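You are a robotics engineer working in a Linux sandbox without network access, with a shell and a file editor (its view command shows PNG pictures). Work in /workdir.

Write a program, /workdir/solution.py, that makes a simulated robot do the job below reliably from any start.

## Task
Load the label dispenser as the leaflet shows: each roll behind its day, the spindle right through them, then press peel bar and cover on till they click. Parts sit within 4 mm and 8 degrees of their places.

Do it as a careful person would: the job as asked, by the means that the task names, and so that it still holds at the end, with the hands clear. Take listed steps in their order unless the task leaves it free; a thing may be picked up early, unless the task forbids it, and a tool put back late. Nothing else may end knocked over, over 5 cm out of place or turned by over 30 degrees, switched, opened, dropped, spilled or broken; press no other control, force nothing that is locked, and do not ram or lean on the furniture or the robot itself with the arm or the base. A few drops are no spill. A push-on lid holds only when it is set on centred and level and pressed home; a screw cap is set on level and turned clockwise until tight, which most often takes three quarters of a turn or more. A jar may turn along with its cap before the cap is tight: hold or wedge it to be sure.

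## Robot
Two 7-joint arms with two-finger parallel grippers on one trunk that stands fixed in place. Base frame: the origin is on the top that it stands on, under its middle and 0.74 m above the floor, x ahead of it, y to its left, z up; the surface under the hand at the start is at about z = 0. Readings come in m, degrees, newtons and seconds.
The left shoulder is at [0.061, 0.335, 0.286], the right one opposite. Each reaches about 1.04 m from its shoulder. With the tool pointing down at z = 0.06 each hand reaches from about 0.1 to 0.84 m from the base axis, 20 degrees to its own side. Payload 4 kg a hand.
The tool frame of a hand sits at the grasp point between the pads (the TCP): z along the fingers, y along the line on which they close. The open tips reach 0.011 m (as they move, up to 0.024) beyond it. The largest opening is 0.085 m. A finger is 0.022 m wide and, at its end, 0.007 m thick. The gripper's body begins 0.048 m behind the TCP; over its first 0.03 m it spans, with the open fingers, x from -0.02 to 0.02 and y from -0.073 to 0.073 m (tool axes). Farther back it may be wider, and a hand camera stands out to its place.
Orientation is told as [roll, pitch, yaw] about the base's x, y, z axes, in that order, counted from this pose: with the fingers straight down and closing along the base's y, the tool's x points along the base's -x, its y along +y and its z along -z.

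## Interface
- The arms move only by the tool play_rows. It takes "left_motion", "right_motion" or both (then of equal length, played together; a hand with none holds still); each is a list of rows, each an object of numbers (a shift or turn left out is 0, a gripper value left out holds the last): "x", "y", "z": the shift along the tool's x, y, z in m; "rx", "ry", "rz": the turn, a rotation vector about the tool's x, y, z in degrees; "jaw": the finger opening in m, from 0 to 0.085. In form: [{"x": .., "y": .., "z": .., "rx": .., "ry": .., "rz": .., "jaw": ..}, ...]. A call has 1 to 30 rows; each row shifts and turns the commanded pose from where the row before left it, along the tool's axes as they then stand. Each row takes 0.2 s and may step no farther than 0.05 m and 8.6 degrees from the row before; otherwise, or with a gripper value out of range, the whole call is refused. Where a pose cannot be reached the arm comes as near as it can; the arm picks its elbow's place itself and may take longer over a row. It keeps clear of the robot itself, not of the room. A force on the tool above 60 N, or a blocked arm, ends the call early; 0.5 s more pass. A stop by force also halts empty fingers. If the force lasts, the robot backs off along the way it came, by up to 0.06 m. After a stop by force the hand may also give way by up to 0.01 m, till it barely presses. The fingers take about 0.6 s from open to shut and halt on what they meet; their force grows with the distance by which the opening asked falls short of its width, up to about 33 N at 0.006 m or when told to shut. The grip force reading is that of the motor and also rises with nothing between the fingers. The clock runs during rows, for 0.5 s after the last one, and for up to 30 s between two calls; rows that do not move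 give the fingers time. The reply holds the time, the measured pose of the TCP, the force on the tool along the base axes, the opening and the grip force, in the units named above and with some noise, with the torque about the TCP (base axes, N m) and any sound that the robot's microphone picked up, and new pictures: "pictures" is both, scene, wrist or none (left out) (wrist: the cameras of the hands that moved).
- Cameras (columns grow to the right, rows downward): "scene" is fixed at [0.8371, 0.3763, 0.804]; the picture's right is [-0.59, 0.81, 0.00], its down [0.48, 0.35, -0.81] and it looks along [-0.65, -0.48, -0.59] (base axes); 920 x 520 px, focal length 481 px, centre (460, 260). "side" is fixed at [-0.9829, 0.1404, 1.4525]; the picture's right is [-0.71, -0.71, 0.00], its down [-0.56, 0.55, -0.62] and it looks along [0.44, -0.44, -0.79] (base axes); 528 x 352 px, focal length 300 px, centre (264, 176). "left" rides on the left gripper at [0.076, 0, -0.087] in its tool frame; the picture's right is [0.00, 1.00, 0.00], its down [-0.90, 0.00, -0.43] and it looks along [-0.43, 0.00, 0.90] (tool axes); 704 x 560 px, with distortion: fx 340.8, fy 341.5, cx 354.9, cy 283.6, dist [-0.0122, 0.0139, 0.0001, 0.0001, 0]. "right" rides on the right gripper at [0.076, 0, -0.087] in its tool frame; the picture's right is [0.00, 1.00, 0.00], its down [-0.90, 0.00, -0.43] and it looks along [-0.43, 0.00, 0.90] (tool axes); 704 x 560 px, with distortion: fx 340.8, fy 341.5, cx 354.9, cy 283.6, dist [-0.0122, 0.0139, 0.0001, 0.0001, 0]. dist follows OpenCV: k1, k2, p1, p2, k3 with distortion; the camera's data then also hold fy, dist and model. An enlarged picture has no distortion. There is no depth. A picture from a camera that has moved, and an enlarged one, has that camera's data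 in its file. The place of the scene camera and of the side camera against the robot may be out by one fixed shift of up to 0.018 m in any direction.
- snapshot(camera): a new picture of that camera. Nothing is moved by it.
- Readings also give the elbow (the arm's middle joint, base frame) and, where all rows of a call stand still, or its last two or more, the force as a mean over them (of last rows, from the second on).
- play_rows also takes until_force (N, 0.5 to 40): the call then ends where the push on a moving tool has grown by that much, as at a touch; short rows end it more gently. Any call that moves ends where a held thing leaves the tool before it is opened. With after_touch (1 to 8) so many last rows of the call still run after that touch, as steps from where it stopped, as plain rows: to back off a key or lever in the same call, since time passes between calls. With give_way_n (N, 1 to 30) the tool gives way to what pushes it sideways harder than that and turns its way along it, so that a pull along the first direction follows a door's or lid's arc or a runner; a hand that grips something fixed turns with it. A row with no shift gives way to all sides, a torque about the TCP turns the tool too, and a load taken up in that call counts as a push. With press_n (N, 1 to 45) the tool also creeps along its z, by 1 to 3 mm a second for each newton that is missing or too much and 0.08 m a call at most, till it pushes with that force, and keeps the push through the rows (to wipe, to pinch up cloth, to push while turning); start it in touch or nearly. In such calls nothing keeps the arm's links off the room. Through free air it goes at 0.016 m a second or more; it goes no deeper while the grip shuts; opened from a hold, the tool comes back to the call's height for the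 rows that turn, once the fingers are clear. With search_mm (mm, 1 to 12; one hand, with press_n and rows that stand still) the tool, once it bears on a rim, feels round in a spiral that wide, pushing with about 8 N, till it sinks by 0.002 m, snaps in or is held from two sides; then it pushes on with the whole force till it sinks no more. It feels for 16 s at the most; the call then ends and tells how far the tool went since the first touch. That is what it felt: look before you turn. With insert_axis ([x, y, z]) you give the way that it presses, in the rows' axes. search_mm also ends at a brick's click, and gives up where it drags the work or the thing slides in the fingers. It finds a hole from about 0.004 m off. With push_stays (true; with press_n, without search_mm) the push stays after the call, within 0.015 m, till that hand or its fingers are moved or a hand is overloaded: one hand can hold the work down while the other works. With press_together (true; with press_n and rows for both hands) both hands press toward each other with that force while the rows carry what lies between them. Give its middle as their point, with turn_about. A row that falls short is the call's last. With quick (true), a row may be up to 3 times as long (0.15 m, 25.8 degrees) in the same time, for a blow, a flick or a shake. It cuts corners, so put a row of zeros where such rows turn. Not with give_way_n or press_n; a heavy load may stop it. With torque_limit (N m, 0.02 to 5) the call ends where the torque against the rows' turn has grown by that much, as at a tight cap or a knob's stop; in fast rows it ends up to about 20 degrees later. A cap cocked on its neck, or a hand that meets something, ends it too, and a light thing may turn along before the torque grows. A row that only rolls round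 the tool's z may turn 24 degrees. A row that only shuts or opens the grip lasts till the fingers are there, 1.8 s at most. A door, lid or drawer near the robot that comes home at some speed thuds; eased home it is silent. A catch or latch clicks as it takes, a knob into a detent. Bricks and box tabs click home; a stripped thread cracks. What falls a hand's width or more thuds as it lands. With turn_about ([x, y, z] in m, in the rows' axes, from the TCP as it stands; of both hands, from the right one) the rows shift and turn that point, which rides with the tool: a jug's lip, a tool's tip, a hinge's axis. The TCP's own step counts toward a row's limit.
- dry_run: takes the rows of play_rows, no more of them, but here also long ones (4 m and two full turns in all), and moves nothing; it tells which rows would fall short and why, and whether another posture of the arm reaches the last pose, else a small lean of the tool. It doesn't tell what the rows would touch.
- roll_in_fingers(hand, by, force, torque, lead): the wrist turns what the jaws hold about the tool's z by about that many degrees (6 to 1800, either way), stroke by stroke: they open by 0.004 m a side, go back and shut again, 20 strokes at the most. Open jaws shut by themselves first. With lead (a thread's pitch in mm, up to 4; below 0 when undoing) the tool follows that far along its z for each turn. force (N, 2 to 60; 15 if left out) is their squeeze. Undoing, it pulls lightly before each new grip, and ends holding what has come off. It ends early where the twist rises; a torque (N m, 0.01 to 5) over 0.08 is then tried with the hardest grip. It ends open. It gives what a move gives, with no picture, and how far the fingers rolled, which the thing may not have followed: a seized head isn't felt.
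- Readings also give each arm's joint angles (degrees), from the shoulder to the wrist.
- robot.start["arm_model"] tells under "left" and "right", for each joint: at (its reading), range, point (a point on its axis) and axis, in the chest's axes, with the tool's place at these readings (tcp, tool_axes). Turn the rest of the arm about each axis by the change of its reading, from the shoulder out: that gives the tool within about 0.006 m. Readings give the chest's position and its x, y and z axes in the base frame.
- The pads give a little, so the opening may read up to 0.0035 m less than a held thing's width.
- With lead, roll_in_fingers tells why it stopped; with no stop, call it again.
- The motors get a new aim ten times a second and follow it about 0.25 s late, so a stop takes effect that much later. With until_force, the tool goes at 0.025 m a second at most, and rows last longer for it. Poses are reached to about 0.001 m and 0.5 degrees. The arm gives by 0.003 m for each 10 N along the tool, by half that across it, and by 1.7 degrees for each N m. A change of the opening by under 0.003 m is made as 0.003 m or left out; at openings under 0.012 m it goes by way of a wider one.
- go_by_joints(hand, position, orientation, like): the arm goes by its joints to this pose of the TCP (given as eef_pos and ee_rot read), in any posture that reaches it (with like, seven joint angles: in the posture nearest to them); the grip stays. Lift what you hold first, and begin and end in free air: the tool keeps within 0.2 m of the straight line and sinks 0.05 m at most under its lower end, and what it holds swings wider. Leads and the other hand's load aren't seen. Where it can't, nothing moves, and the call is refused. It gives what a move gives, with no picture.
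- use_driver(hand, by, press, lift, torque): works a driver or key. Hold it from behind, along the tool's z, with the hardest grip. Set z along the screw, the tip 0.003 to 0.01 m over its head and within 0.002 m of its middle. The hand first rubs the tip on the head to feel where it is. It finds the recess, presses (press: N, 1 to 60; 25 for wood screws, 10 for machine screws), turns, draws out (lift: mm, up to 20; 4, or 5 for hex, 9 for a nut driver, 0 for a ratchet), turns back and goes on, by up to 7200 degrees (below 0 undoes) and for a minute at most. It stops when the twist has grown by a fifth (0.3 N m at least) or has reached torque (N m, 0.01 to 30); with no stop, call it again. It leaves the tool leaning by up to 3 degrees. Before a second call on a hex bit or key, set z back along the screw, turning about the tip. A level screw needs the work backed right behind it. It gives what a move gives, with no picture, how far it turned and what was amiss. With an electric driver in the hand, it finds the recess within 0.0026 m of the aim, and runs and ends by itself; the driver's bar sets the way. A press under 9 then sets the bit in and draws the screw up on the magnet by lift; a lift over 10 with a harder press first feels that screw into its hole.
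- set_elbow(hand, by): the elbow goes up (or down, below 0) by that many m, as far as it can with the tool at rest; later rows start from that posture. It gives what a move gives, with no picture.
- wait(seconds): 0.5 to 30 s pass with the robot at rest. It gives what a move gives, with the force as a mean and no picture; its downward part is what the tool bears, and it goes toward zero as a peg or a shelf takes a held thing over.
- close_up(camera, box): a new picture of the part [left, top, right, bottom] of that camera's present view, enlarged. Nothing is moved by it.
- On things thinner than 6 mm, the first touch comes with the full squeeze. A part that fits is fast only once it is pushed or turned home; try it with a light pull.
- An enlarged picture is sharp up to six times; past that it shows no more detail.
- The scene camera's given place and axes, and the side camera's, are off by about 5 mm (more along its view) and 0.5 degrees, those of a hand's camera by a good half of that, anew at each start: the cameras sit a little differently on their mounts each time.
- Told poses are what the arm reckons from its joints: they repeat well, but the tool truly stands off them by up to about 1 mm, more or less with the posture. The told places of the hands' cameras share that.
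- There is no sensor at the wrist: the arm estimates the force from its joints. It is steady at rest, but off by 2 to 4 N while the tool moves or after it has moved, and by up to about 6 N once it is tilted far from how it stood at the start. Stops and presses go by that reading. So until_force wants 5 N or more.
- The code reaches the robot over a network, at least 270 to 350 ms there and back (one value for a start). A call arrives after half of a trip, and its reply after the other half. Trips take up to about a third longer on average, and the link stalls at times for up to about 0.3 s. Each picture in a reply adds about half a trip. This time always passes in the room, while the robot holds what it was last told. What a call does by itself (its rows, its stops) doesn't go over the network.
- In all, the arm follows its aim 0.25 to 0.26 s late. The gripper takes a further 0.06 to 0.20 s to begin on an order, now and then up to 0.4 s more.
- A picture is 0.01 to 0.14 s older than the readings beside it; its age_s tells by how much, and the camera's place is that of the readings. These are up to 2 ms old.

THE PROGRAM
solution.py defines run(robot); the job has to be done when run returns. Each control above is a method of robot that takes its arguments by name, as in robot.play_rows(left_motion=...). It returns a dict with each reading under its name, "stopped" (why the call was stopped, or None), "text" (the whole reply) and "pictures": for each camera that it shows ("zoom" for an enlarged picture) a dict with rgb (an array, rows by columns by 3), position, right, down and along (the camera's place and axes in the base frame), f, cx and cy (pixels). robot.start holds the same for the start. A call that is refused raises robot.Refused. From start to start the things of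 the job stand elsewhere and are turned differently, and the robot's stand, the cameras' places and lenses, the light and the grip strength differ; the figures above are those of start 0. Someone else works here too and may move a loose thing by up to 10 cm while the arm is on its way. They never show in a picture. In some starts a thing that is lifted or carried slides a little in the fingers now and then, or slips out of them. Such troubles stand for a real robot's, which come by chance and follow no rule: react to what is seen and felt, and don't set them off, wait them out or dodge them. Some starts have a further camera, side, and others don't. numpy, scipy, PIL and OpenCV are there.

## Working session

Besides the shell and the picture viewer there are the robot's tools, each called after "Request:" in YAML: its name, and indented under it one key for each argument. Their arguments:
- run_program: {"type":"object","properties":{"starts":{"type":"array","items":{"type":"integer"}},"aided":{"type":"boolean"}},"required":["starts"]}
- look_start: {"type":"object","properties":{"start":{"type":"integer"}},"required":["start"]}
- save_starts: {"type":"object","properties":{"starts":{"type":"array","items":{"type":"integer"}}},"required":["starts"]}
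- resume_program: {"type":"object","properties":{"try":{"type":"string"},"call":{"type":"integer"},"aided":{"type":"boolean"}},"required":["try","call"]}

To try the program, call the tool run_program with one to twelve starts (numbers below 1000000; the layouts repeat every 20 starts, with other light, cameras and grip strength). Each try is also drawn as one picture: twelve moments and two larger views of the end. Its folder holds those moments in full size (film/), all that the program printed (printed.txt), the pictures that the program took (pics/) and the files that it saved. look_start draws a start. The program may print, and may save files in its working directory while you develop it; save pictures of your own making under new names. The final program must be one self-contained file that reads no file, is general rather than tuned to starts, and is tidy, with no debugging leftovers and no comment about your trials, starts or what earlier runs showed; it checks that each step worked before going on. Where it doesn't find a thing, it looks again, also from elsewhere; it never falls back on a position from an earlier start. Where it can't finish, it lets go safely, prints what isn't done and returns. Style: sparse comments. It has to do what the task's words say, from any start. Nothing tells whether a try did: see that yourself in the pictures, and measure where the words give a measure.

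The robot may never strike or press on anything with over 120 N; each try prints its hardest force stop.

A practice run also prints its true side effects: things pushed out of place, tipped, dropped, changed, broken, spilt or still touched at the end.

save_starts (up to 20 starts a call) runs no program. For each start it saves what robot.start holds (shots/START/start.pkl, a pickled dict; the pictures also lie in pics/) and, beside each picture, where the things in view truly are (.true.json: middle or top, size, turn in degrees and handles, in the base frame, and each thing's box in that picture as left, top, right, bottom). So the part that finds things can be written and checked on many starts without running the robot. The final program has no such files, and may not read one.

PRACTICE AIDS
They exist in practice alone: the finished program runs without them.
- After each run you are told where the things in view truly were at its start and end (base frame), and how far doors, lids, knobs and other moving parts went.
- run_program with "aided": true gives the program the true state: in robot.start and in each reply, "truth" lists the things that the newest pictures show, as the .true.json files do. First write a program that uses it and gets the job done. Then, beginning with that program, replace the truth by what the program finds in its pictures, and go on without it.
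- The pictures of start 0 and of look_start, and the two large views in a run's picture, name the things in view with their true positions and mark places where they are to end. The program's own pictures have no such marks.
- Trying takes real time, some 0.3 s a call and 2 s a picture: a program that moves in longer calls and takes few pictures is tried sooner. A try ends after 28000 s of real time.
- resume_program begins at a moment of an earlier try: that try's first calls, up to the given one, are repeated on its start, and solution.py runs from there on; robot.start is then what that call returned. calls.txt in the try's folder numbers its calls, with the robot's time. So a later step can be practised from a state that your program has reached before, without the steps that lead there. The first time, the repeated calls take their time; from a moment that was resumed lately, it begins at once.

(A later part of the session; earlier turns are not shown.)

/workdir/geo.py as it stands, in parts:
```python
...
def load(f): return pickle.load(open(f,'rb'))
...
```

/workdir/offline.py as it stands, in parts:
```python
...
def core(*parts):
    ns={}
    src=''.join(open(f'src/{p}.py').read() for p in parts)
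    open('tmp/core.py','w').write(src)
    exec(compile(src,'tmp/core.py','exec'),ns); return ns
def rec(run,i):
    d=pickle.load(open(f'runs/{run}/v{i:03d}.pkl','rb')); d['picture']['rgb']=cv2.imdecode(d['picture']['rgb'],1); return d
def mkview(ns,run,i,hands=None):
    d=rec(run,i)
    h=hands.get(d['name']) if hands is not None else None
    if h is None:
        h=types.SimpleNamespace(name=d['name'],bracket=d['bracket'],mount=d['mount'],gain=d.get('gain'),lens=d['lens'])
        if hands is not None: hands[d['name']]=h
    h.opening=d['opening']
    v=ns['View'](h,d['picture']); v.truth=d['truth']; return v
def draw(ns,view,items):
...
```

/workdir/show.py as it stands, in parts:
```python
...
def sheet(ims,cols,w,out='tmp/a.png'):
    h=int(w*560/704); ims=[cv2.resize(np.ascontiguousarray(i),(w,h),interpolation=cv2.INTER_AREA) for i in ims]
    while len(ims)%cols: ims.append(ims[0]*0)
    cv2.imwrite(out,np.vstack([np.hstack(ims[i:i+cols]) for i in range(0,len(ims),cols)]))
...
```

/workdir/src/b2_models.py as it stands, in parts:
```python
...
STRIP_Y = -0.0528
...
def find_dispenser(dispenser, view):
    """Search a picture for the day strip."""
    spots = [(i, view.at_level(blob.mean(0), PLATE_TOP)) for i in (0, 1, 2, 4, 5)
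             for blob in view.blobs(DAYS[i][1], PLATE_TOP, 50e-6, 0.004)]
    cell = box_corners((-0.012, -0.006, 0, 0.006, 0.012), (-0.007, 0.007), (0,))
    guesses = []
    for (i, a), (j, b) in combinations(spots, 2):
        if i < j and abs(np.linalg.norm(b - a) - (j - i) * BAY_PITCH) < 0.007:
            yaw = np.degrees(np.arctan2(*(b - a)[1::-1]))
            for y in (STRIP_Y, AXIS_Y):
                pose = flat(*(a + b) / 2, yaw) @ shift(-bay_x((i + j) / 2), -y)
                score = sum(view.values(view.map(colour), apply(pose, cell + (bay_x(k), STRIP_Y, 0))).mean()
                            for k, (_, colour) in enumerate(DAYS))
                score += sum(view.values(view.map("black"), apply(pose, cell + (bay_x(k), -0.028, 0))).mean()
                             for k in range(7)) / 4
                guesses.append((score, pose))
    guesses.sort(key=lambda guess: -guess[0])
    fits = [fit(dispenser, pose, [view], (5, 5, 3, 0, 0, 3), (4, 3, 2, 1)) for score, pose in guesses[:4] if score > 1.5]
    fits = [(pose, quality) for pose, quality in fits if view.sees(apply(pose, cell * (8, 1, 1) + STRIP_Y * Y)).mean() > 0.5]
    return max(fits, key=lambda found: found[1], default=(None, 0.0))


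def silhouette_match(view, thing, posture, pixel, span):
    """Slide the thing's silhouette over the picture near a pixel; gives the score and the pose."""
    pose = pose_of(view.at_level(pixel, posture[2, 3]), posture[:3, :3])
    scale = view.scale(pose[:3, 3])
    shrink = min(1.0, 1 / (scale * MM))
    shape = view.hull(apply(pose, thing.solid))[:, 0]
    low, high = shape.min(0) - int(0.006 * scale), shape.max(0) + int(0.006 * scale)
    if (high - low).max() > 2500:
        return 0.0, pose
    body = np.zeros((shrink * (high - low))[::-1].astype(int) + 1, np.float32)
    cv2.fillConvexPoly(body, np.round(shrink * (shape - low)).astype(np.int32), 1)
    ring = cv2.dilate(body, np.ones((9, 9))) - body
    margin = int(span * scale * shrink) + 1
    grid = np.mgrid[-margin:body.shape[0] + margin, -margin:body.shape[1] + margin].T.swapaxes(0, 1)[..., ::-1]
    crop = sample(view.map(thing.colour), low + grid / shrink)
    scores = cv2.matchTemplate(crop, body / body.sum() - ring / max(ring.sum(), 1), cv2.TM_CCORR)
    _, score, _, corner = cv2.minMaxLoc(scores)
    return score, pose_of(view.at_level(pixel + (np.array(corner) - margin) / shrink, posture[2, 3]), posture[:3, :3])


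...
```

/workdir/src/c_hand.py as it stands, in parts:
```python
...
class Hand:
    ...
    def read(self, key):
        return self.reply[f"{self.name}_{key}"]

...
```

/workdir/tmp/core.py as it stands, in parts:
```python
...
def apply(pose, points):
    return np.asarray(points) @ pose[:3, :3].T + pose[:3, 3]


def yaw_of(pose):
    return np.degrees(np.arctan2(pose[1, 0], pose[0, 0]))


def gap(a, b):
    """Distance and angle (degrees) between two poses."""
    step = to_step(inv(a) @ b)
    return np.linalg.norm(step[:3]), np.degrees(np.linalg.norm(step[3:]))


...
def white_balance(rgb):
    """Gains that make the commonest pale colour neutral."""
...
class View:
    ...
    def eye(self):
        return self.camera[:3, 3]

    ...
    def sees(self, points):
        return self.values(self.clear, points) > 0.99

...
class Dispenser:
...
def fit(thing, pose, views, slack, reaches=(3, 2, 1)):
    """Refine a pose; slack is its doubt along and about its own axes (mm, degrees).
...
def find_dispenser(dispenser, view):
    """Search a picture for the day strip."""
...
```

```bash
cd /workdir && cat src/c_hand.py src/dev.py src/t_gather.py offline.py show.py e1.py
```

```text
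# ---------------------------------------------------------------- the arms

WRIST = 0.3095                  # from the wrist's centre to the grasp point
WRIST_RANGE = (0.26, 0.715)     # its usable distance from the shoulder


def yaw_and_lean(tool):
    """A tool's orientation as a turn about the vertical followed by a lean."""
    lean = np.cross(-Z, tool[:3, 2])
    lean = unit(lean) * np.arctan2(np.linalg.norm(lean), -tool[2, 2])
    return yaw_of(from_step(np.r_[0, 0, 0, -lean]) @ tool @ TOOL_DOWN), lean


def tool_pose(position, yaw, lean=(0, 0, 0)):
    return from_step(np.r_[position, lean]) @ turn(Z, yaw) @ TOOL_DOWN


class Hand:
    def __init__(self, robot, name):
        self.robot, self.name = robot, name
        self.side = 1 if name == "left" else -1
        self.reply = robot.start
        self.aim = self.pose
        model = robot.start["arm_model"][name]["point"]
        self.shoulder = np.r_[model[0][:2], model[1][2]] + robot.start["chest position"]
        picture = robot.start["pictures"].get(name) or robot.snapshot(camera=name)["pictures"][name]
        self.lens = picture
        self.bracket = inv(self.pose) @ camera_pose(picture)
        self.mount = np.eye(4)
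        self.gain = white_balance(picture["rgb"])

    def read(self, key):
        return self.reply[f"{self.name}_{key}"]

    @property
    def pose(self):
        axes = Rotation.from_euler("xyz", self.read("ee_rot"), degrees=True).as_matrix()
        return pose_of(self.read("eef_pos"), axes) @ TOOL_DOWN

    @property
    def opening(self):
        return self.read("gripper_width")

    @property
    def force(self):
        return np.array(self.read("contact_force"))

    def wrist(self, tool):
        return apply(tool, -WRIST * Z) - self.shoulder

    def bearing(self, tool):
        x, y, _ = self.wrist(tool)
        return np.degrees(np.arctan2(y, x))

    def twist(self, tool):
        """The last joint's angle at this pose, with the elbow up."""
        return wrap(180 + self.side * (self.bearing(tool) - yaw_and_lean(tool)[0]))

    def reaches(self, tool):
        span = np.linalg.norm(self.wrist(tool))
        return WRIST_RANGE[0] < span < WRIST_RANGE[1] and abs(self.twist(tool)) < 150

    def play(self, poses, jaw=None, **options):
        """Run through the poses; False if the arm stopped or fell short."""
        for first in range(0, len(poses), 30):
            rows = []
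            for pose in poses[first:first + 30]:
                step = to_step(inv(self.aim) @ pose) * [1, 1, 1, *[180 / np.pi] * 3]
                rows.append(dict(zip(("x", "y", "z", "rx", "ry", "rz"), step.tolist())))
                self.aim = pose
            if jaw is not None and first == 0:
                rows[0]["jaw"] = float(jaw)
            self.reply = self.robot.play_rows(**{f"{self.name}_motion": rows}, **options)
            distance, angle = gap(self.aim, self.pose)
            if self.reply["stopped"] or distance > 0.008 or angle > 4 or "out of reach" in self.reply["text"]:
                self.aim = self.pose
                return False
        return True

    def line(self, goal, step=0.02, jaw=None, **options):
        distance, angle = gap(self.aim, goal)
        count = int(max(distance / step, angle / 5)) + 1
        start, spin = self.aim, to_step(inv(self.aim) @ goal)[3:]
        poses = [pose_of(start[:3, 3] + s * (goal - start)[:3, 3],
                         start[:3, :3] @ Rotation.from_rotvec(s * spin).as_matrix())
                 for s in np.arange(1, count + 1) / count]
        return self.play(poses, jaw, **options)

    def route(self, goal):
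        """Eased poses to the goal, turning the way the wrist allows and clearing the shoulder."""
        start = self.aim
        (yaw0, lean0), (yaw1, lean1) = yaw_and_lean(start), yaw_and_lean(goal)
        joint = self.read("joint angles")[6]
        twist = joint + wrap(self.twist(start) - joint)
        sweep = self.bearing(goal) - self.bearing(start) - self.side * (self.twist(goal) - twist)
        sweep += wrap(yaw1 - yaw0 - sweep)
        angle = np.hypot(sweep, np.degrees(np.linalg.norm(lean1 - lean0)))
        count = int(max(gap(start, goal)[0] / 0.028, angle / 6.2)) + 3
        while True:
            speed = np.minimum(1, np.minimum(np.arange(count) + 0.5, count - 0.5 - np.arange(count)) / 2.5)
            poses = []
            for s in np.cumsum(speed) / speed.sum():
                pose = tool_pose(start[:3, 3] + s * (goal - start)[:3, 3], yaw0 + s * sweep,
                                 lean0 + s * (lean1 - lean0))
                x, y, z = self.wrist(pose)
                room = (WRIST_RANGE[0] - 0.005) ** 2 - x * x - y * y
                poses.append(shift(z=max(0.0, np.sqrt(room) - z)) @ pose if room > 0 else pose)
            poses[-1] = goal
            steps = np.array([gap(a, b) for a, b in zip([start] + poses, poses)])
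            if (steps.max(0) < (0.045, 8.4)).all() or count > 120:
                return poses
            count += 2

    def travel(self, goal, jaw=None):
        if not self.play(self.route(goal), jaw):
            return False
        self.aim = self.aim @ from_step(0.3 * to_step(inv(self.aim) @ self.pose))
        return True

    def set_jaw(self, opening):
        self.play([self.aim], jaw=opening)
        return self.opening

    def restore_posture(self, goal):
        """Go by the joints to a high pose, with the elbow up."""
        x, y, _ = self.wrist(goal)
        like = [-self.side * self.bearing(goal), 15, 0, 90, 0, 75, self.twist(goal)]
        angles = Rotation.from_matrix((goal @ TOOL_DOWN)[:3, :3]).as_euler("xyz", degrees=True)
        try:
            self.reply = self.robot.go_by_joints(hand=self.name, position=goal[:3, 3].tolist(),
                                                 orientation=angles.tolist(), like=[float(a) for a in like])
        except self.robot.Refused:
            return self.travel(goal)
        self.aim = self.pose
        return True

    def view_pose(self, target, distance, yaw, slant=0.0):
        """The tool's pose whose camera looks at the target, slant degrees off the vertical."""
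        camera = self.bracket @ self.mount
        pitch = np.degrees(np.arctan2(-camera[0, 2], camera[2, 2]))
        tool = turn(Z, yaw) @ turn(Y, pitch - slant) @ TOOL_DOWN
        return shift(*(target - apply(tool @ camera, distance * Z))) @ tool

    def look(self, points=None):
        """A picture, enlarged to the given points if there are any."""
        size = np.array(self.lens["rgb"].shape[1::-1])
        if points is not None:
            seen = project(self.lens, self.aim @ self.bracket @ self.mount, points)
            low, high = np.clip(seen.min(0) - 14, 0, size), np.clip(seen.max(0) + 14, 0, size)
            extent = size * max(((high - low) / size).max(), 0.25)
            if extent[0] < 0.85 * size[0]:
                low = np.clip((low + high - extent) / 2, 0, size - extent)
                reply = self.robot.close_up(camera=self.name, box=[int(v) for v in (*low, *(low + extent))])
                return View(self, reply["pictures"]["zoom"])
        return View(self, self.robot.snapshot(camera=self.name)["pictures"][self.name])


# ======== development only
import pickle as _pk, time as _tm
_log = open("log.txt", "a")
def log(*a):
    print(*a, file=_log); _log.flush()
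def fmt(p):
    return "%s yaw %.2f" % (np.round(p[:3, 3] * 1000, 1), yaw_of(p))
class Spy:
    def __init__(self, robot):
        self.r = robot; self.start = robot.start; self.Refused = robot.Refused; self.n = 0; self.truth = {t['name']: t for t in robot.start.get('truth') or []}
    def __getattr__(self, name):
        f = getattr(self.r, name)
        def call(**kw):
            self.n += 1
            try:
                r = f(**kw)
            except self.Refused as e:
                log("   #%d %s REFUSED %s" % (self.n, name, e)); self.n -= 1; raise
            for t in r.get('truth') or []: self.truth[t['name']] = t
            h = kw.get('hand') or ('left' if 'left_motion' in kw else 'right' if 'right_motion' in kw else None)
            if h and h + '_eef_pos' in r:
                extra = [l for l in r['text'].split('\n') if not l.startswith(('t:', 'left_', 'right_', 'chest', 'left joints', 'right joints', 'truth'))]
                log("   #%d t=%.0f %s %s %s %s F%s w%.1f j%s %s %s" % (self.n, r['t'], h[0], np.round(np.array(r[h + '_eef_pos']) * 1000, 1), r[h + '_ee_rot'], {k: v for k, v in kw.items() if 'motion' not in k and k not in ('hand', 'like', 'position', 'orientation')} or '', r[h + '_contact_force'], r[h + '_gripper_width'] * 1000, [int(j) for j in r[h + '_joint angles']], r['stopped'] or '', extra or ''))
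            return r
        return call
_view_init = View.__init__
_count = [0]
def _spy_init(self, hand, picture):
    _view_init(self, hand, picture)
    _count[0] += 1; self.index = _count[0]
    log("   view %d (call %d)" % (self.index, hand.robot.n))
    pic = dict(picture); pic['rgb'] = cv2.imencode('.png', picture['rgb'])[1]
    _pk.dump(dict(picture=pic, name=hand.name, opening=hand.opening, bracket=hand.bracket, mount=hand.mount, gain=hand.gain, truth=dict(hand.robot.truth), lens={k: v for k, v in hand.lens.items() if k != 'rgb'}), open("v%03d.pkl" % self.index, "wb"))
View.__init__ = _spy_init
def run(robot):
    robot = Spy(robot)
    L, R = Hand(robot, 'left'), Hand(robot, 'right')
    for h in (L, R):
        h.line(at_height(h.aim, max(h.aim[2, 3], 0.33)), 0.04)
    for h in (L, R):
        h.restore_posture(tool_pose([0.38, h.side * 0.42, 0.32], h.side * 90))
    T = robot.truth
    for h in (L, R):
        home = h.aim
        for y in (0.45, 0.15):
            h.travel(h.view_pose(np.array([0.31, h.side * y, 0]), 0.40, h.side * 90)); h.look()
        d = T['label dispenser']; D = flat(*d['centre'][:2], 0.007, d['yaw'])
        pts = apply(D, box_corners((-.11, .11), (-.065, .04), (0,)))
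        for yaw, slant, dist in ((20, 0, 0.29), (110, 20, 0.29), (190, 10, 0.29)):
            g = h.view_pose(D[:3, 3], dist, h.side * yaw, slant)
            log('reaches', h.reaches(g), h.twist(g), np.linalg.norm(h.wrist(g)))
            h.travel(g); h.look(pts)
        if h is L:
            for n in ('thursday', 'sunday', 'saturday'):
                t = T[n + ' label roll']; c = np.array(t['centre'])
                g = tool_pose(c + [0, 0, 0.09], t['yaw'] + 90) @ turn(X, 0)
                g = shift(*c) @ turn(Y, 12) @ shift(*-c) @ g
                h.travel(g); h.look(c + box_corners(*[(-.04, .04)] * 3))
        else:
            c = np.array(T['peel bar']['centre'])
            h.travel(h.view_pose(c + [0, 0.03, 0], 0.3, -90)); h.look(c + box_corners((-.08, .1), (-.15, .15), (0,)))
            h.travel(h.view_pose(c, 0.27, -180, 10)); h.look(c + box_corners((-.08, .1), (-.15, .15), (0,)))
        h.travel(home)
import pickle,glob,cv2,numpy as np,types
def core(*parts):
    ns={}
    src=''.join(open(f'src/{p}.py').read() for p in parts)
    open('tmp/core.py','w').write(src)
    exec(compile(src,'tmp/core.py','exec'),ns); return ns
def rec(run,i):
    d=pickle.load(open(f'runs/{run}/v{i:03d}.pkl','rb')); d['picture']['rgb']=cv2.imdecode(d['picture']['rgb'],1); return d
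def mkview(ns,run,i,hands=None):
    d=rec(run,i)
    h=hands.get(d['name']) if hands is not None else None
    if h is None:
        h=types.SimpleNamespace(name=d['name'],bracket=d['bracket'],mount=d['mount'],gain=d.get('gain'),lens=d['lens'])
        if hands is not None: hands[d['name']]=h
    h.opening=d['opening']
    v=ns['View'](h,d['picture']); v.truth=d['truth']; return v
def draw(ns,view,items):
    im=np.ascontiguousarray(view.lens['rgb'][:,:,::-1]).copy()
    im[view.clear<.5]=im[view.clear<.5]*.5+np.array([60,0,60])
    for thing,pose in items:
        if pose is None: continue
        for p,t,o,c in thing.edges(ns['apply'](ns['inv'](pose),view.eye)):
            q,n,f,vis=view.find_edges(ns['apply'](pose,p),t@pose[:3,:3].T,o@pose[:3,:3].T,c,0.0015)
            P=view.project(ns['apply'](pose,p))
            for a,b,ff,vv in zip(P,q,f,vis):
                if vv: cv2.circle(im,tuple(((a-.5)*16).astype(int)),16,(0,255,0) if ff and np.linalg.norm(a-b)<2*max(.5,view.scale(pose[:3,3])*2e-4) else (255,0,255),-1,cv2.LINE_AA,4)
    return im
import sys,pickle,cv2,numpy as np
def im(run,i):
    d=pickle.load(open(f'runs/{run}/v{i:03d}.pkl','rb')); return cv2.imdecode(d['picture']['rgb'],1)[:,:,::-1]
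def sheet(ims,cols,w,out='tmp/a.png'):
    h=int(w*560/704); ims=[cv2.resize(np.ascontiguousarray(i),(w,h),interpolation=cv2.INTER_AREA) for i in ims]
    while len(ims)%cols: ims.append(ims[0]*0)
    cv2.imwrite(out,np.vstack([np.hstack(ims[i:i+cols]) for i in range(0,len(ims),cols)]))
if __name__=='__main__':
    # show.py cols width run:i,i,i ...
    ims=[]
    for a in sys.argv[3:]:
        r,l=a.split(':'); ims+=[im(r,int(i)) for i in l.split(',')]
    sheet(ims,int(sys.argv[1]),int(sys.argv[2]))
from offline import *
import time,sys
ns=core('a_base','b_view','b2_models'); globals().update(ns)
np.set_printoptions(linewidth=200,precision=1,suppress=True)
from show import sheet
ims=[]
for s in (1,2,7,11,13,16):
    run=f'006_start{s}'; hands={}; t0=time.time()
    for nm,i in (('left',0),('right',8)):
        d=rec(run,i+1); hands[nm]=types.SimpleNamespace(name=nm,bracket=d['bracket'],mount=np.eye(4),gain=white_balance(cv2.imread(f'runs/{run}/pics/000_{nm}.png')[:,:,::-1]),lens=d['lens'])
    V={i:mkview(ns,run,i,hands) for i in range(1,16)}
    T=V[15].truth; D=Dispenser(); t=T['label dispenser']
    print('==',s,t['centre'],t['yaw'])
    for nm,i in (('left',0),('right',8)):
        f=[find_dispenser(D,V[i+k]) for k in (1,2)]
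        p,q=max(f,key=lambda a:a[1])
        if p is None: print('NOT FOUND',nm); p=flat(*t['centre'][:2],0.007,t['yaw']); ims.append(draw(ns,V[i+2],[(D,p)]))
        p=calibrate(hands[nm],D,p,[V[i+k] for k in (3,4,5)])
        m=to_step(hands[nm].mount)
        per=[fit(D,p,[V[i+k]],(3,3,1,0,0,1)) for k in (3,4,5)]
        print(nm,[round(float(a[1]),2) for a in f],p[:3,3]*1e3,round(yaw_of(p),2),'mount',m[:3]*1e3,np.round(np.degrees(m[3:]),2).tolist(),' '.join('%s%.2f'%((a[:3,3]-p[:3,3])*1e3,b) for a,b in per))
    ok=lambda c: 0.1<c[0]<0.55 and not (abs(apply(inv(p),c)[:2])<(0.12,0.066)).all()
    items=[];o=''
    for d in range(7):
        r=Roll(d); a,q=find_part(r,V[1],ok); t=T[r.name.lower().replace(' ',' label ')]; items.append((r,a))
        o+='%s%s%.0f/%.2f '%(r.name[:2],(a[:3,3]-t['centre'])*1e3,wrap(yaw_of(a)-t['yaw']-90,180),q) if a is not None else r.name+' none '
    print(o); ims.append(draw(ns,V[1],items)[:280,176:528]);o=''
    for k,d in ((6,3),(7,6),(8,5)):
        r=Roll(d); a,q=find_part(r,V[k],ok); t=T[r.name.lower().replace(' ',' label ')]
        o+='%s%s%.1f/%.2f '%(r.name[:2],(a[:3,3]-t['centre'])*1e3,wrap(yaw_of(a)-t['yaw']-90,180),q) if a is not None else r.name+' none '
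        if k==6+s%3: ims.append(draw(ns,V[k],[(r,a)]))
    print(o)
    for k in (9,14,15):
        o='';items=[]
        for r,n in ((Spindle(),'roll spindle'),(PeelBar(),'peel bar'),(Cover(),'dispenser cover')):
            a,q=find_part(r,V[k],ok); t=T[n]; items.append((r,a))
            if a is None: o+=n+' none '; continue
            c=apply(a,[0.114,0,0]) if n=='roll spindle' else a[:3,3]
            o+='%s%s%.1f/%.2f '%(r.name[:2],(c-t['centre'])*1e3,wrap(yaw_of(a)-t['yaw']+(90 if n=='roll spindle' else 0),180),q)
        print(k,o)
        if k==15: ims.append(draw(ns,V[k],items))
    print('time %.1f'%(time.time()-t0))
sheet(ims[:9],3,620)
```

```bash
cd /workdir && python3 show.py 3 560 006_start1:9,10,11,12,13,14 && ls runs/006_start1 runs/006_start1/pics | head -60
```

```text
runs/006_start1:
calls.txt
film
film.png
log.txt
pics
printed.txt
solution.py
v001.pkl
v002.pkl
v003.pkl
v004.pkl
v005.pkl
v006.pkl
v007.pkl
v008.pkl
v009.pkl
v010.pkl
v011.pkl
v012.pkl
v013.pkl
v014.pkl
v015.pkl

runs/006_start1/pics:
000_left.json
000_left.png
000_right.json
000_right.png
000_scene.json
000_scene.png
000_side.json
000_side.png
008_left.json
008_left.png
010_left.json
010_left.png
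013_zoom.json
013_zoom.png
015_zoom.json
015_zoom.png
018_zoom.json
018_zoom.png
021_zoom.json
021_zoom.png
023_zoom.json
023_zoom.png
026_zoom.json
026_zoom.png
030_right.json
030_right.png
032_right.json
032_right.png
035_zoom.json
035_zoom.png
037_zoom.json
037_zoom.png
040_zoom.json
040_zoom.png
043_zoom.json
```

View /workdir/tmp/a.png

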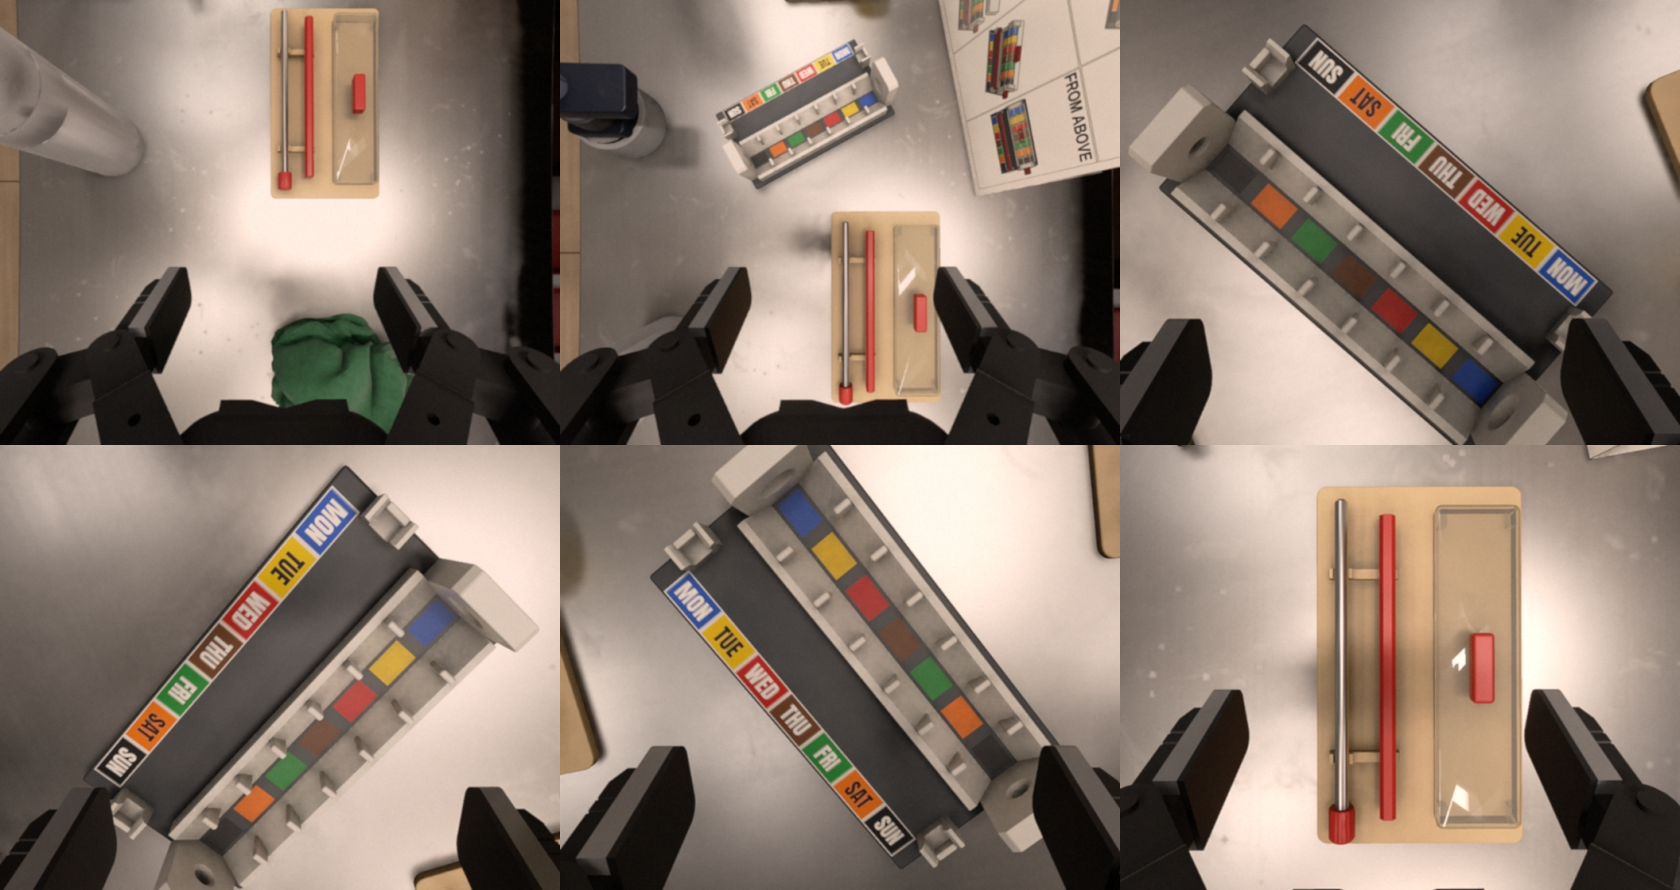

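```bash
cd /workdir && cat > e2.py <<'E'
from offline import *
import time,sys
ns=core('a_base','b_view','b2_models'); globals().update(ns)
np.set_printoptions(linewidth=200,precision=2,suppress=True)
from show import sheet
ims=[]
for s in (1,):
    run=f'006_start{s}'; hands={}; t0=time.time()
    for nm,i in (('left',0),('right',8)):
        d=rec(run,i+1); hands[nm]=types.SimpleNamespace(name=nm,bracket=d['bracket'],mount=np.eye(4),gain=white_balance(cv2.imread(f'runs/{run}/pics/000_{nm}.png')[:,:,::-1]),lens=d['lens'])
        print(hands[nm].gain)
    V={i:mkview(ns,run,i,hands) for i in range(1,16)}
    T=V[15].truth; D=Dispenser(); t=T['label dispenser']
    print('==',s,t['centre'],t['yaw'])
    for k in (9,10):
        p,q=find_dispenser(D,V[k]); print(k,None if p is None else (p[:3,3],yaw_of(p)),q)
    for k in (11,12,13):
        a,q=fit(D,p,[V[k]],(10, 10, 5, 0.5, 0.5, 2), (7, 4, 2, 1)); print(k,a[:3,3],yaw_of(a),q)
        ims.append(draw(ns,V[k],[(D,a)]))
sheet(ims[:9],3,620)
E
python3 e2.py
```

```text
[0.98 0.99 1.03]
[0.91 1.01 1.1 ]
== 1 [0.257, 0.014, 0.032] -151.0
9 None 0.0
10 (array([ 0.3 , -0.05,  0.  ]), np.float64(-151.27325074823264)) 0.24786324786324787
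11 [ 0.3  -0.06 -0.01] -151.9946107134896 0.1724137931034483
12 [ 0.3  -0.06  0.  ] -151.3507043942509 0.21367521367521367
13 [ 0.29 -0.05 -0.01] -151.37573679620434 0.19724770642201836
```

```bash
cd /workdir && python3 - <<'E'
import re
s=open('src/b2_models.py').read()
old=s[s.index("    guesses.sort(key=lambda guess: -guess[0])\n    fits = [fit(dispenser"):s.index("def silhouette_match")]
new='''    fits = [fit(dispenser, pose, [view], (5, 5, 3, 0, 0, 3), (4, 3, 2, 1)) for pose in best_distinct(guesses, 1.2, 4)]
    fits = [(pose, quality) for pose, quality in fits if view.sees(apply(pose, cell * (8, 1, 1) + STRIP_Y * Y)).mean() > 0.5]
    return max(fits, key=lambda found: found[1], default=(None, 0.0))


def best_distinct(guesses, least, count):
    """The poses of the best (score, pose) pairs, without near twins."""
    poses = []
    for score, pose in sorted(guesses, key=lambda guess: -guess[0]):
        if score > least and all(max(np.divide(gap(pose, other), (0.005, 4))) > 1 for other in poses):
            poses.append(pose)
    return poses[:count]


'''
s=s.replace(old,new)
open('src/b2_models.py','w').write(s)
E
python3 e2.py; python3 e1.py
```

```text
[0.98 0.99 1.03]
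[0.91 1.01 1.1 ]
== 1 [0.257, 0.014, 0.032] -151.0
9 None 0.0
10 (array([ 0.26,  0.01, -0.  ]), np.float64(-151.37001848331857)) 0.6709401709401709
11 [0.26 0.01 0.  ] -151.27414405350387 1.0
12 [0.26 0.01 0.  ] -151.3253599644479 0.9871794871794872
13 [0.26 0.01 0.  ] -151.2892406991109 1.0
== 1 [0.257, 0.014, 0.032] -151.0
left [0.07, 0.7] [258.5  14.    7.1] -151.39 mount [-0.5  1.7  2. ] [-0.13, 0.0, -0.06] [ 0.  -0.1 -0.2]1.00 [0.2 0.1 0.3]1.00 [ 0.2 -0.4 -0.2]1.00
right [0.0, 0.67] [257.8  13.5   6.9] -151.18 mount [-0.1  0.6 -6.8] [0.15, 0.13, -0.1] [ 0.1 -0.3 -0.3]1.00 [ 0.1 -0.   0.1]0.99 [ 0.2 -0.1 -0.1]1.00
Mo[-1.8 -2.1 -3.8]0/0.65 Tu[-1.2 -0.6  1.1]-0/0.69 We[ -0.8  -3.9 -14.6]-1/0.81 Th[-1.4 -1.8 -1.1]-0/0.78 Friday roll none Saturday roll none Su[ -1.2  -2.6 -14.1]1/0.49 
Th[ 0.9 -0.8  1.7]-0.1/0.95 Su[ 0.5 -0.4  1.4]-0.2/0.95 Sa[ 0.5 -0.9  1.7]-0.1/0.95 
9 sp[-0.7 -1.3 -4.7]0.2/0.84 pe[ 0.1 -0.1 -0.5]0.1/1.00 co[-4.7 -7.8 27.3]1.7/1.00 
14 sp[-0.6 -1.  -0.2]0.2/0.87 pe[ 0.3 -0.   0.5]-0.0/1.00 co[-2.  -0.8 22. ]-0.1/0.58 
15 sp[-0.8 -0.6 -0.4]0.2/0.85 pe[0.5 0.2 0.7]0.1/0.62 co[-1.4  0.1 36.8]-0.0/0.83 
time 7.9
== 2 [0.333, 0.137, 0.032] 84.0
left [0.75, 0.77] [332.4 137.3   7. ] 83.83 mount [ 0.5 -4.6 -0.4] [-0.32, -0.08, -0.11] [-0.1 -0.2 -0.2]1.00 [0.1 0.2 0.3]0.95 [ 0.1 -0.3 -0. ]1.00
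right [0.0, 0.58] [332.8 137.4   7. ] 83.76 mount [-0.8 -0.6  0.3] [-0.19, 0.01, 0.05] [ 0.   0.1 -0.1]1.00 [-0.3  0.1  0. ]1.00 [-0.1 -0.2 -0. ]1.00
Mo[1.7 0.8 6. ]1/0.86 Tu[-0.6  0.9  4.4]-0/0.96 We[ -1.3   2.6 -15.4]1/0.83 Th[0.1 0.4 0.1]0/0.97 Fr[ -1.3  -0.6 -15.8]-0/0.88 Sa[-1.5  1.  -9.1]0/0.88 Su[-10.8   7.6  -2.8]65/0.41 
Th[ 1.2 -0.8  1.6]0.1/0.94 Su[ 0.9 -0.4  1.5]0.0/0.95 Sa[ 1.4 -0.3  1.9]0.0/0.92 
9 sp[ 0.3  1.1 -4.8]0.6/0.80 pe[  2.3 -12.4  -3.9]0.1/0.78 co[ 1.7 -4.1 11.7]1.6/0.97 
14 sp[-0.3 -1.6 -0.9]0.2/0.85 pe[ 0.9 -1.   0.5]0.0/1.00 co[-1.1 -2.  20.2]-0.3/0.62 
15 sp[-0.6 -0.6 -0.6]0.3/0.89 pe[ 1.  -0.2  1.2]0.0/0.63 co[ 0.4  1.2 23.8]0.2/0.67 
time 8.1
== 7 [0.248, 0.014, 0.032] -99.0
left [0.05, 0.79] [249.8  13.7   7. ] -98.5 mount [ 1.2 -1.1 -4. ] [-0.09, 0.18, -0.04] [-0.2 -0.2 -0.1]0.91 [-0.2  0.3  0.1]0.79 [ 0.1  0.1 -0.1]0.83
right [0.0, 0.6] [247.8  13.4   6.9] -98.26 mount [ 0.3  0.2 -8.9] [0.06, -0.35, -0.26] [ 0.2 -0.1 -0.2]1.00 [ 0.1 -0.1 -0.1]1.00 [ 0.3 -0.   0.1]0.99
Mo[ 1.5 -0.7 -0.6]-0/0.91 Tu[2.5 0.3 2. ]0/0.86 We[ 0.5 -0.7 -4.7]-0/0.66 Th[1.8 0.3 1.2]0/0.97 Fr[ 1.3 -0.5 -1.3]0/0.87 Sa[ 0.5 -1.3 -5.2]0/0.91 Su[ 1.3 -0.1 -9.3]-18/0.46 
Th[ 1.  -0.6  1.3]0.3/0.96 Su[ 1.7 -0.7  1.5]0.2/0.96 Sa[ 1.2 -0.3  1.4]0.2/0.94 
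9 sp[-2.2 -0.8 -6.9]0.7/0.85 pe[-1.   0.9 -2. ]0.8/1.00 co[-6.  -7.4 27.6]1.9/1.00 
14 sp[-1.3 -0.3  1.2]0.6/0.85 pe[-0.5  0.   0.5]0.8/1.00 co[-5.3  4.2 36.1]0.1/0.82 
15 sp[-2.2 -1.9 -1.9]0.6/0.85 pe[-0.4 -0.   0.8]0.8/0.61 co[-1.3  2.1 36.5]0.5/1.00 
time 9.1
== 11 [0.28, 0.052, 0.032] 109.0
left [0.04, 0.72] [279.9  52.2   7. ] 109.01 mount [-0.3 -3.6 -6.6] [-0.06, -0.17, -0.04] [-0.2 -0.   0.1]0.99 [-0.1  0.2 -0.1]0.98 [ 0. -0. -0.]1.00
right [0.0, 0.69] [278.1  51.7   7. ] 108.93 mount [-0.3 -0.2 -6.7] [-0.07, 0.15, 0.15] [0.2 0.1 0.1]0.83 [ 0.1  0.  -0.3]0.88 [ 0.   0.3 -0.1]0.94
Mo[-0.3 -0.9 -1.9]0/0.79 Tu[0.3 0.4 0.3]0/0.78 We[ -1.2  -1.3 -15.2]-1/0.93 Th[ 0.3 -0.8 -0.3]0/0.91 Fr[ 0.7 -0.1 -3.7]0/0.80 Sa[-2.2 -1.9 -9.3]-0/0.89 Su[ 1.  -0.2 -1.9]0/0.89 
Th[ 1.1 -0.7  1.7]0.3/0.95 Su[1.5 0.4 1.4]0.3/0.95 Sa[ 0.5 -0.9  1.8]0.3/0.81 
9 sp[ 0.1 -0.1 -2.2]-0.4/0.86 pe[-0.4  1.5 -0. ]-0.4/0.98 co[-7.3 -3.8 35.4]-0.3/0.92 
14 sp[-0.6  3.   4.3]-0.3/0.83 pe[-1.4  0.7  1. ]-0.4/1.00 co[-6.4  9.5 32.4]-1.6/0.97 
15 sp[0.3 2.  3.2]-0.5/0.80 pe[-1.1  0.6  0.8]-0.5/0.60 co[-2.4  8.  31.3]-0.9/0.77 
time 8.9
== 13 [0.289, 0.144, 0.032] -72.0
left [0.47, 0.45] [289.8 143.3   7. ] -72.53 mount [ 0.6 -0.1 -4.8] [-0.31, 0.06, -0.04] [-0.2 -0.   0.1]0.84 [-0.   0.3  0.1]0.85 [ 0.1 -0.  -0.1]0.83
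right [0.0, 0.74] [290.5 144.    6.9] -71.94 mount [-0.1 -0.3 -3.4] [0.18, -0.21, -0.08] [ 0.2  0.1 -0.3]1.00 [0.1 0.1 0.1]0.98 [0.1 0.2 0.1]0.99
Mo[-0.2  0.5  6.7]-0/0.95 Tuesday roll none Wednesday roll none Thursday roll none Fr[ -1.2  -1.6 -14.8]-0/0.79 Saturday roll none Su[-0.1 17.  -1. ]-12/0.41 
Thursday roll none Su[-0.2 -1.6  1.5]-0.2/0.94 Sa[ 0.1 -1.6  1.6]-0.3/0.64 
9 sp[-1.9  1.8 -8.2]0.5/0.80 pe[  4.  -74.8  -5.1]-0.0/0.59 co[-0.5 -0.3 10.4]1.3/0.87 
14 sp[ 0.3 -0.3  0.6]0.2/0.86 pe[ 0.9 -0.1  0.6]0.0/1.00 co[-5.2  2.6 37. ]-0.3/0.90 
15 sp[ 0.2 -0.   0.9]0.2/0.81 pe[1.1 0.3 1.4]0.1/0.62 co[ 0.   1.6 28.2]0.0/0.64 
time 7.3
== 16 [0.251, -0.065, 0.032] -103.0
left [0.0, 0.71] [252.3 -65.5   7.1] -102.93 mount [ 1.6 -0.9 -1.3] [-0.13, 0.02, 0.25] [-0. -0.  0.]0.97 [0.1 0.3 0.1]0.97 [ 0.2 -0.1 -0.2]0.98
right [0.0, 0.77] [251.3 -65.4   7. ] -102.95 mount [ 0.5 -1.9  0.9] [0.01, -0.18, -0.04] [ 0.1 -0.   0.1]0.99 [ 0.   0.  -0.1]0.94 [-0.  0.  0.]0.97
Mo[-0.1 -1.7 -0.9]-0/0.81 Tuesday roll none We[ 0.4 -1.6 -2.5]-0/0.89 Th[ 0.3 -0.6  0.3]1/0.77 Fr[ 0.4 -2.1 -2.2]0/0.84 Sa[-1.  -3.1 -5.3]-0/0.84 Su[ 0.2 -2.  -1.1]-0/0.85 
Th[ 0.9 -0.9  1.6]-0.0/0.96 Su[ 1.1 -1.   1.3]-0.1/0.96 Sa[ 1.  -1.1  1.8]-0.0/0.71 
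9 sp[0.7 1.4 1.1]-0.2/0.97 pe[0.4 0.2 0.1]-0.1/1.00 co[-4.4 -2.7 28. ]-0.1/0.82 
14 sp[-0.  -1.8  3.8]-0.0/0.69 pe[-0.5 -0.2  1. ]-0.1/1.00 co[1.9 2.8 5.3]0.8/0.51 
15 sp[-0.2  0.5 -0. ]-0.2/0.87 pe[-0.4  0.1  1. ]-0.1/0.60 co[-2.1  0.8 36.7]-0.2/0.86 
time 8.9
```

View /workdir/tmp/a.png

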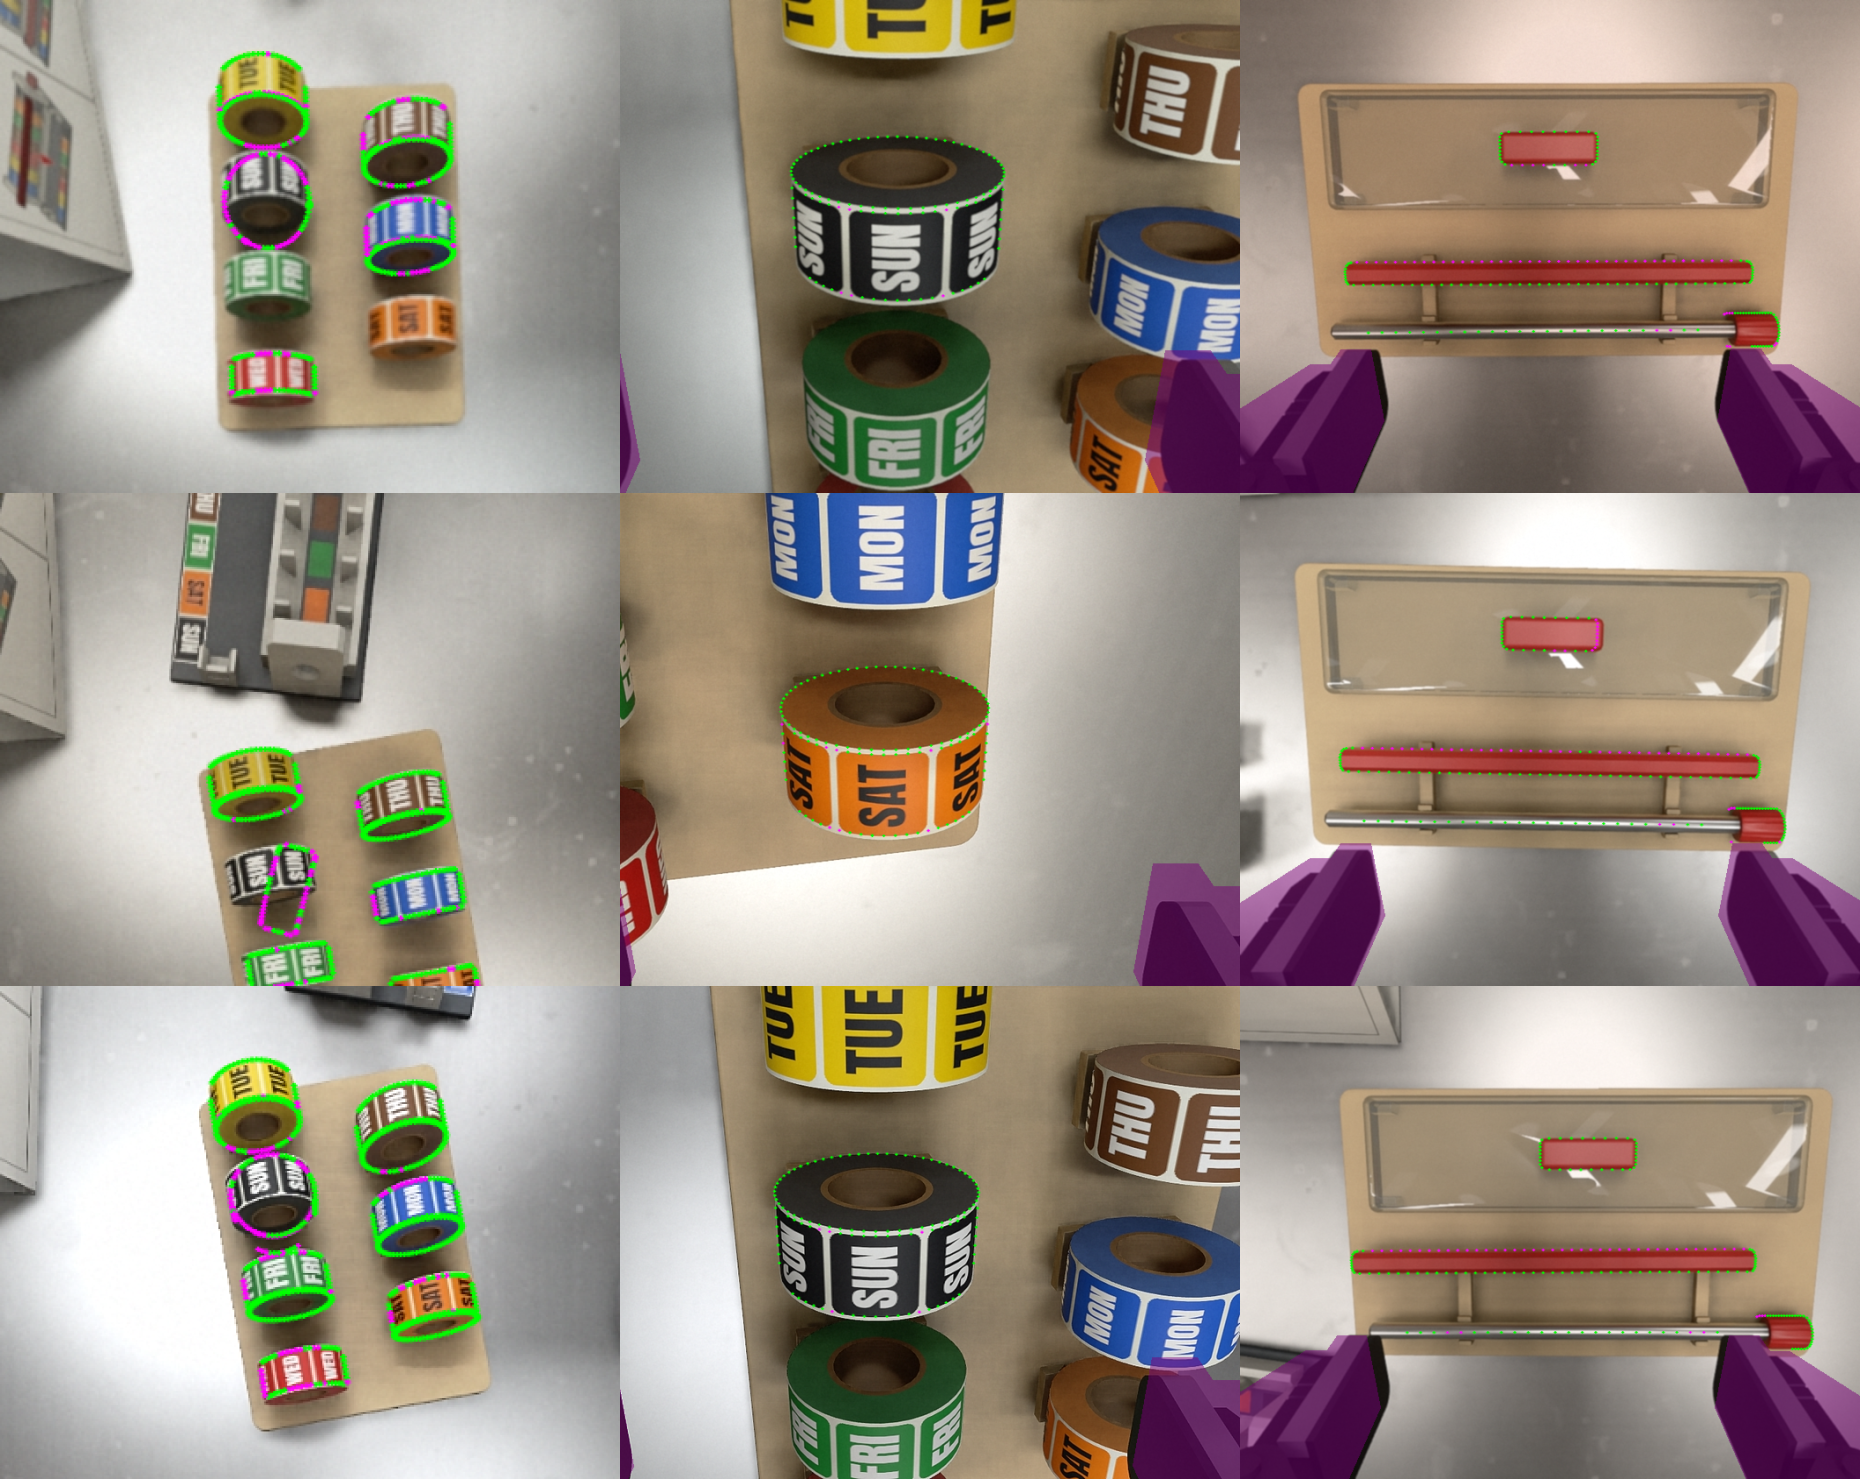

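```bash
cd /workdir && python3 - <<'E'
import json,glob,numpy as np
for s in range(20):
    T={}
    for f in glob.glob(f'shots/{s}/pics/*.true.json'):
        d=json.load(open(f))
        for t in (d if isinstance(d,list) else d.get('things',d)): T[t['name']]=t
    if s==0: print({k:v.get('size') for k,v in T.items()}); print(T['dispenser cover'])
    o='%2d '%s
    for n,t in sorted(T.items()):
        if 'label roll' in n or 'shirt' in n: continue
        c=t.get('centre') or t.get('top'); o+='%s(%d,%d,%d) '%(n.replace('dispenser ','').replace('label ','').replace('roll ','')[:5],c[0]*1e3,c[1]*1e3,t['yaw'])
    print(o)
E
```

```text
{'label dispenser': [0.234, 0.126, 0.063], 'monday label roll': [0.052, 0.052, 0.024], 'tuesday label roll': [0.052, 0.052, 0.024], 'wednesday label roll': [0.052, 0.052, 0.024], 'thursday label roll': [0.052, 0.052, 0.024], 'friday label roll': [0.052, 0.052, 0.024], 'saturday label roll': [0.052, 0.052, 0.024], 'sunday label roll': [0.052, 0.052, 0.024], 'roll spindle': [0.02, 0.02, 0.254], 'peel bar': [0.224, 0.012, 0.014], 'dispenser cover': [0.241, 0.063, 0.034], 'parts rest': [0.28, 0.16, 0.02], 'label dispenser leaflet': [0.42, 0.193, 0.265], 'roll board': [0.22, 0.16, 0.013]}
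{'name': 'dispenser cover', 'centre': [0.414, -0.321, 0.025], 'size': [0.241, 0.063, 0.034], 'yaw': -91.0, 'tilt': 0, 'foot_top_z': [0.008, 0.043], 'box': [-4, 138, 68, 202]}
 0 cover(414,-321,-91) dispe(280,-39,151) leafl(581,-36,-87) parts(372,-320,-91) peel (347,-320,-91) board(286,248,-83) spind(312,-321,179) 
 1 cover(417,-270,-90) dispe(257,14,-151) leafl(565,117,-79) parts(375,-270,-90) peel (350,-270,-90) board(300,295,-88) spind(316,-272,180) 
 2 cover(416,-173,-91) dispe(333,137,84) leafl(582,77,-87) parts(374,-173,-91) peel (349,-172,-91) board(292,399,-80) spind(315,-174,179) 
 3 cover(409,-283,-90) dispe(285,23,128) leafl(576,57,-90) parts(367,-283,-90) peel (342,-282,-90) board(291,313,-93) spind(308,-284,180) 
 4 cover(410,-193,-89) dispe(274,133,149) leafl(579,61,-95) parts(368,-194,-89) peel (343,-194,-89) board(288,398,-92) spind(308,-197,-179) 
 5 cover(408,-246,-87) dispe(258,26,176) leafl(576,16,-89) parts(366,-248,-87) peel (341,-249,-87) board(295,315,-86) spind(307,-253,-177) 
 6 cover(416,-229,-91) dispe(294,119,-175) leafl(579,42,-93) parts(374,-228,-91) peel (349,-227,-91) board(288,360,-81) spind(314,-229,179) 
 7 cover(417,-270,-90) dispe(248,14,-99) leafl(582,42,-92) parts(375,-270,-90) peel (358,-252,90) board(287,292,-80) spind(316,-272,180) 
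 8 cover(404,-368,-85) dispe(296,-18,153) leafl(555,33,-93) parts(362,-372,-85) peel (337,-374,-85) board(299,245,-88) spind(303,-380,-175) 
 9 cover(405,-263,-88) dispe(262,38,-102) leafl(546,143,-86) parts(363,-264,-88) peel (338,-265,-88) board(280,310,-83) spind(304,-269,-178) 
10 cover(409,-278,-87) dispe(265,54,-5) leafl(573,-28,-91) parts(367,-280,-87) peel (342,-282,-87) board(289,304,-103) spind(308,-286,-177) 
11 cover(429,-374,91) dispe(280,52,109) leafl(584,-10,-90) parts(369,-283,-87) peel (344,-284,-87) board(282,314,-89) spind(309,-288,-177) 
12 cover(415,-200,-90) dispe(274,101,120) leafl(582,40,-90) parts(373,-200,-90) peel (348,-200,-90) rinse(520,450,-90) board(290,360,-90) spind(314,-202,180) 
13 cover(405,-157,-87) dispe(289,144,-72) leafl(583,139,-89) parts(363,-159,-87) peel (338,-160,-87) board(299,413,-95) spind(304,-164,-177) 
14 cover(404,-272,-84) dispe(259,54,-97) leafl(541,125,-91) parts(362,-276,-84) peel (337,-279,-84) pipe (520,400,-90) board(296,315,-86) spind(304,-284,-174) 
15 cover(399,-318,92) dispe(276,34,103) leafl(574,18,-91) parts(366,-305,-92) peel (341,-304,-92) board(291,313,-89) spind(306,-305,178) 
16 cover(411,-400,-92) dispe(251,-65,-103) leafl(542,0,-102) parts(369,-398,-92) peel (344,-397,-92) board(289,216,-88) spind(309,-399,178) 
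17 cover(408,-258,-88) dispe(268,-11,7) leafl(574,42,-93) parts(366,-260,-88) peel (341,-260,-88) board(279,303,-86) spind(307,-264,-178) 
18 cover(417,-270,-90) dispe(257,55,-136) leafl(571,118,-97) parts(375,-270,-90) peel (350,-270,-90) board(287,307,-89) spind(316,-272,180) 
19 cover(417,-320,-90) dispe(277,-17,-123) leafl(576,68,-94) parts(375,-320,-90) peel (350,-320,-90) board(293,268,-92) spind(316,-322,180) 
```

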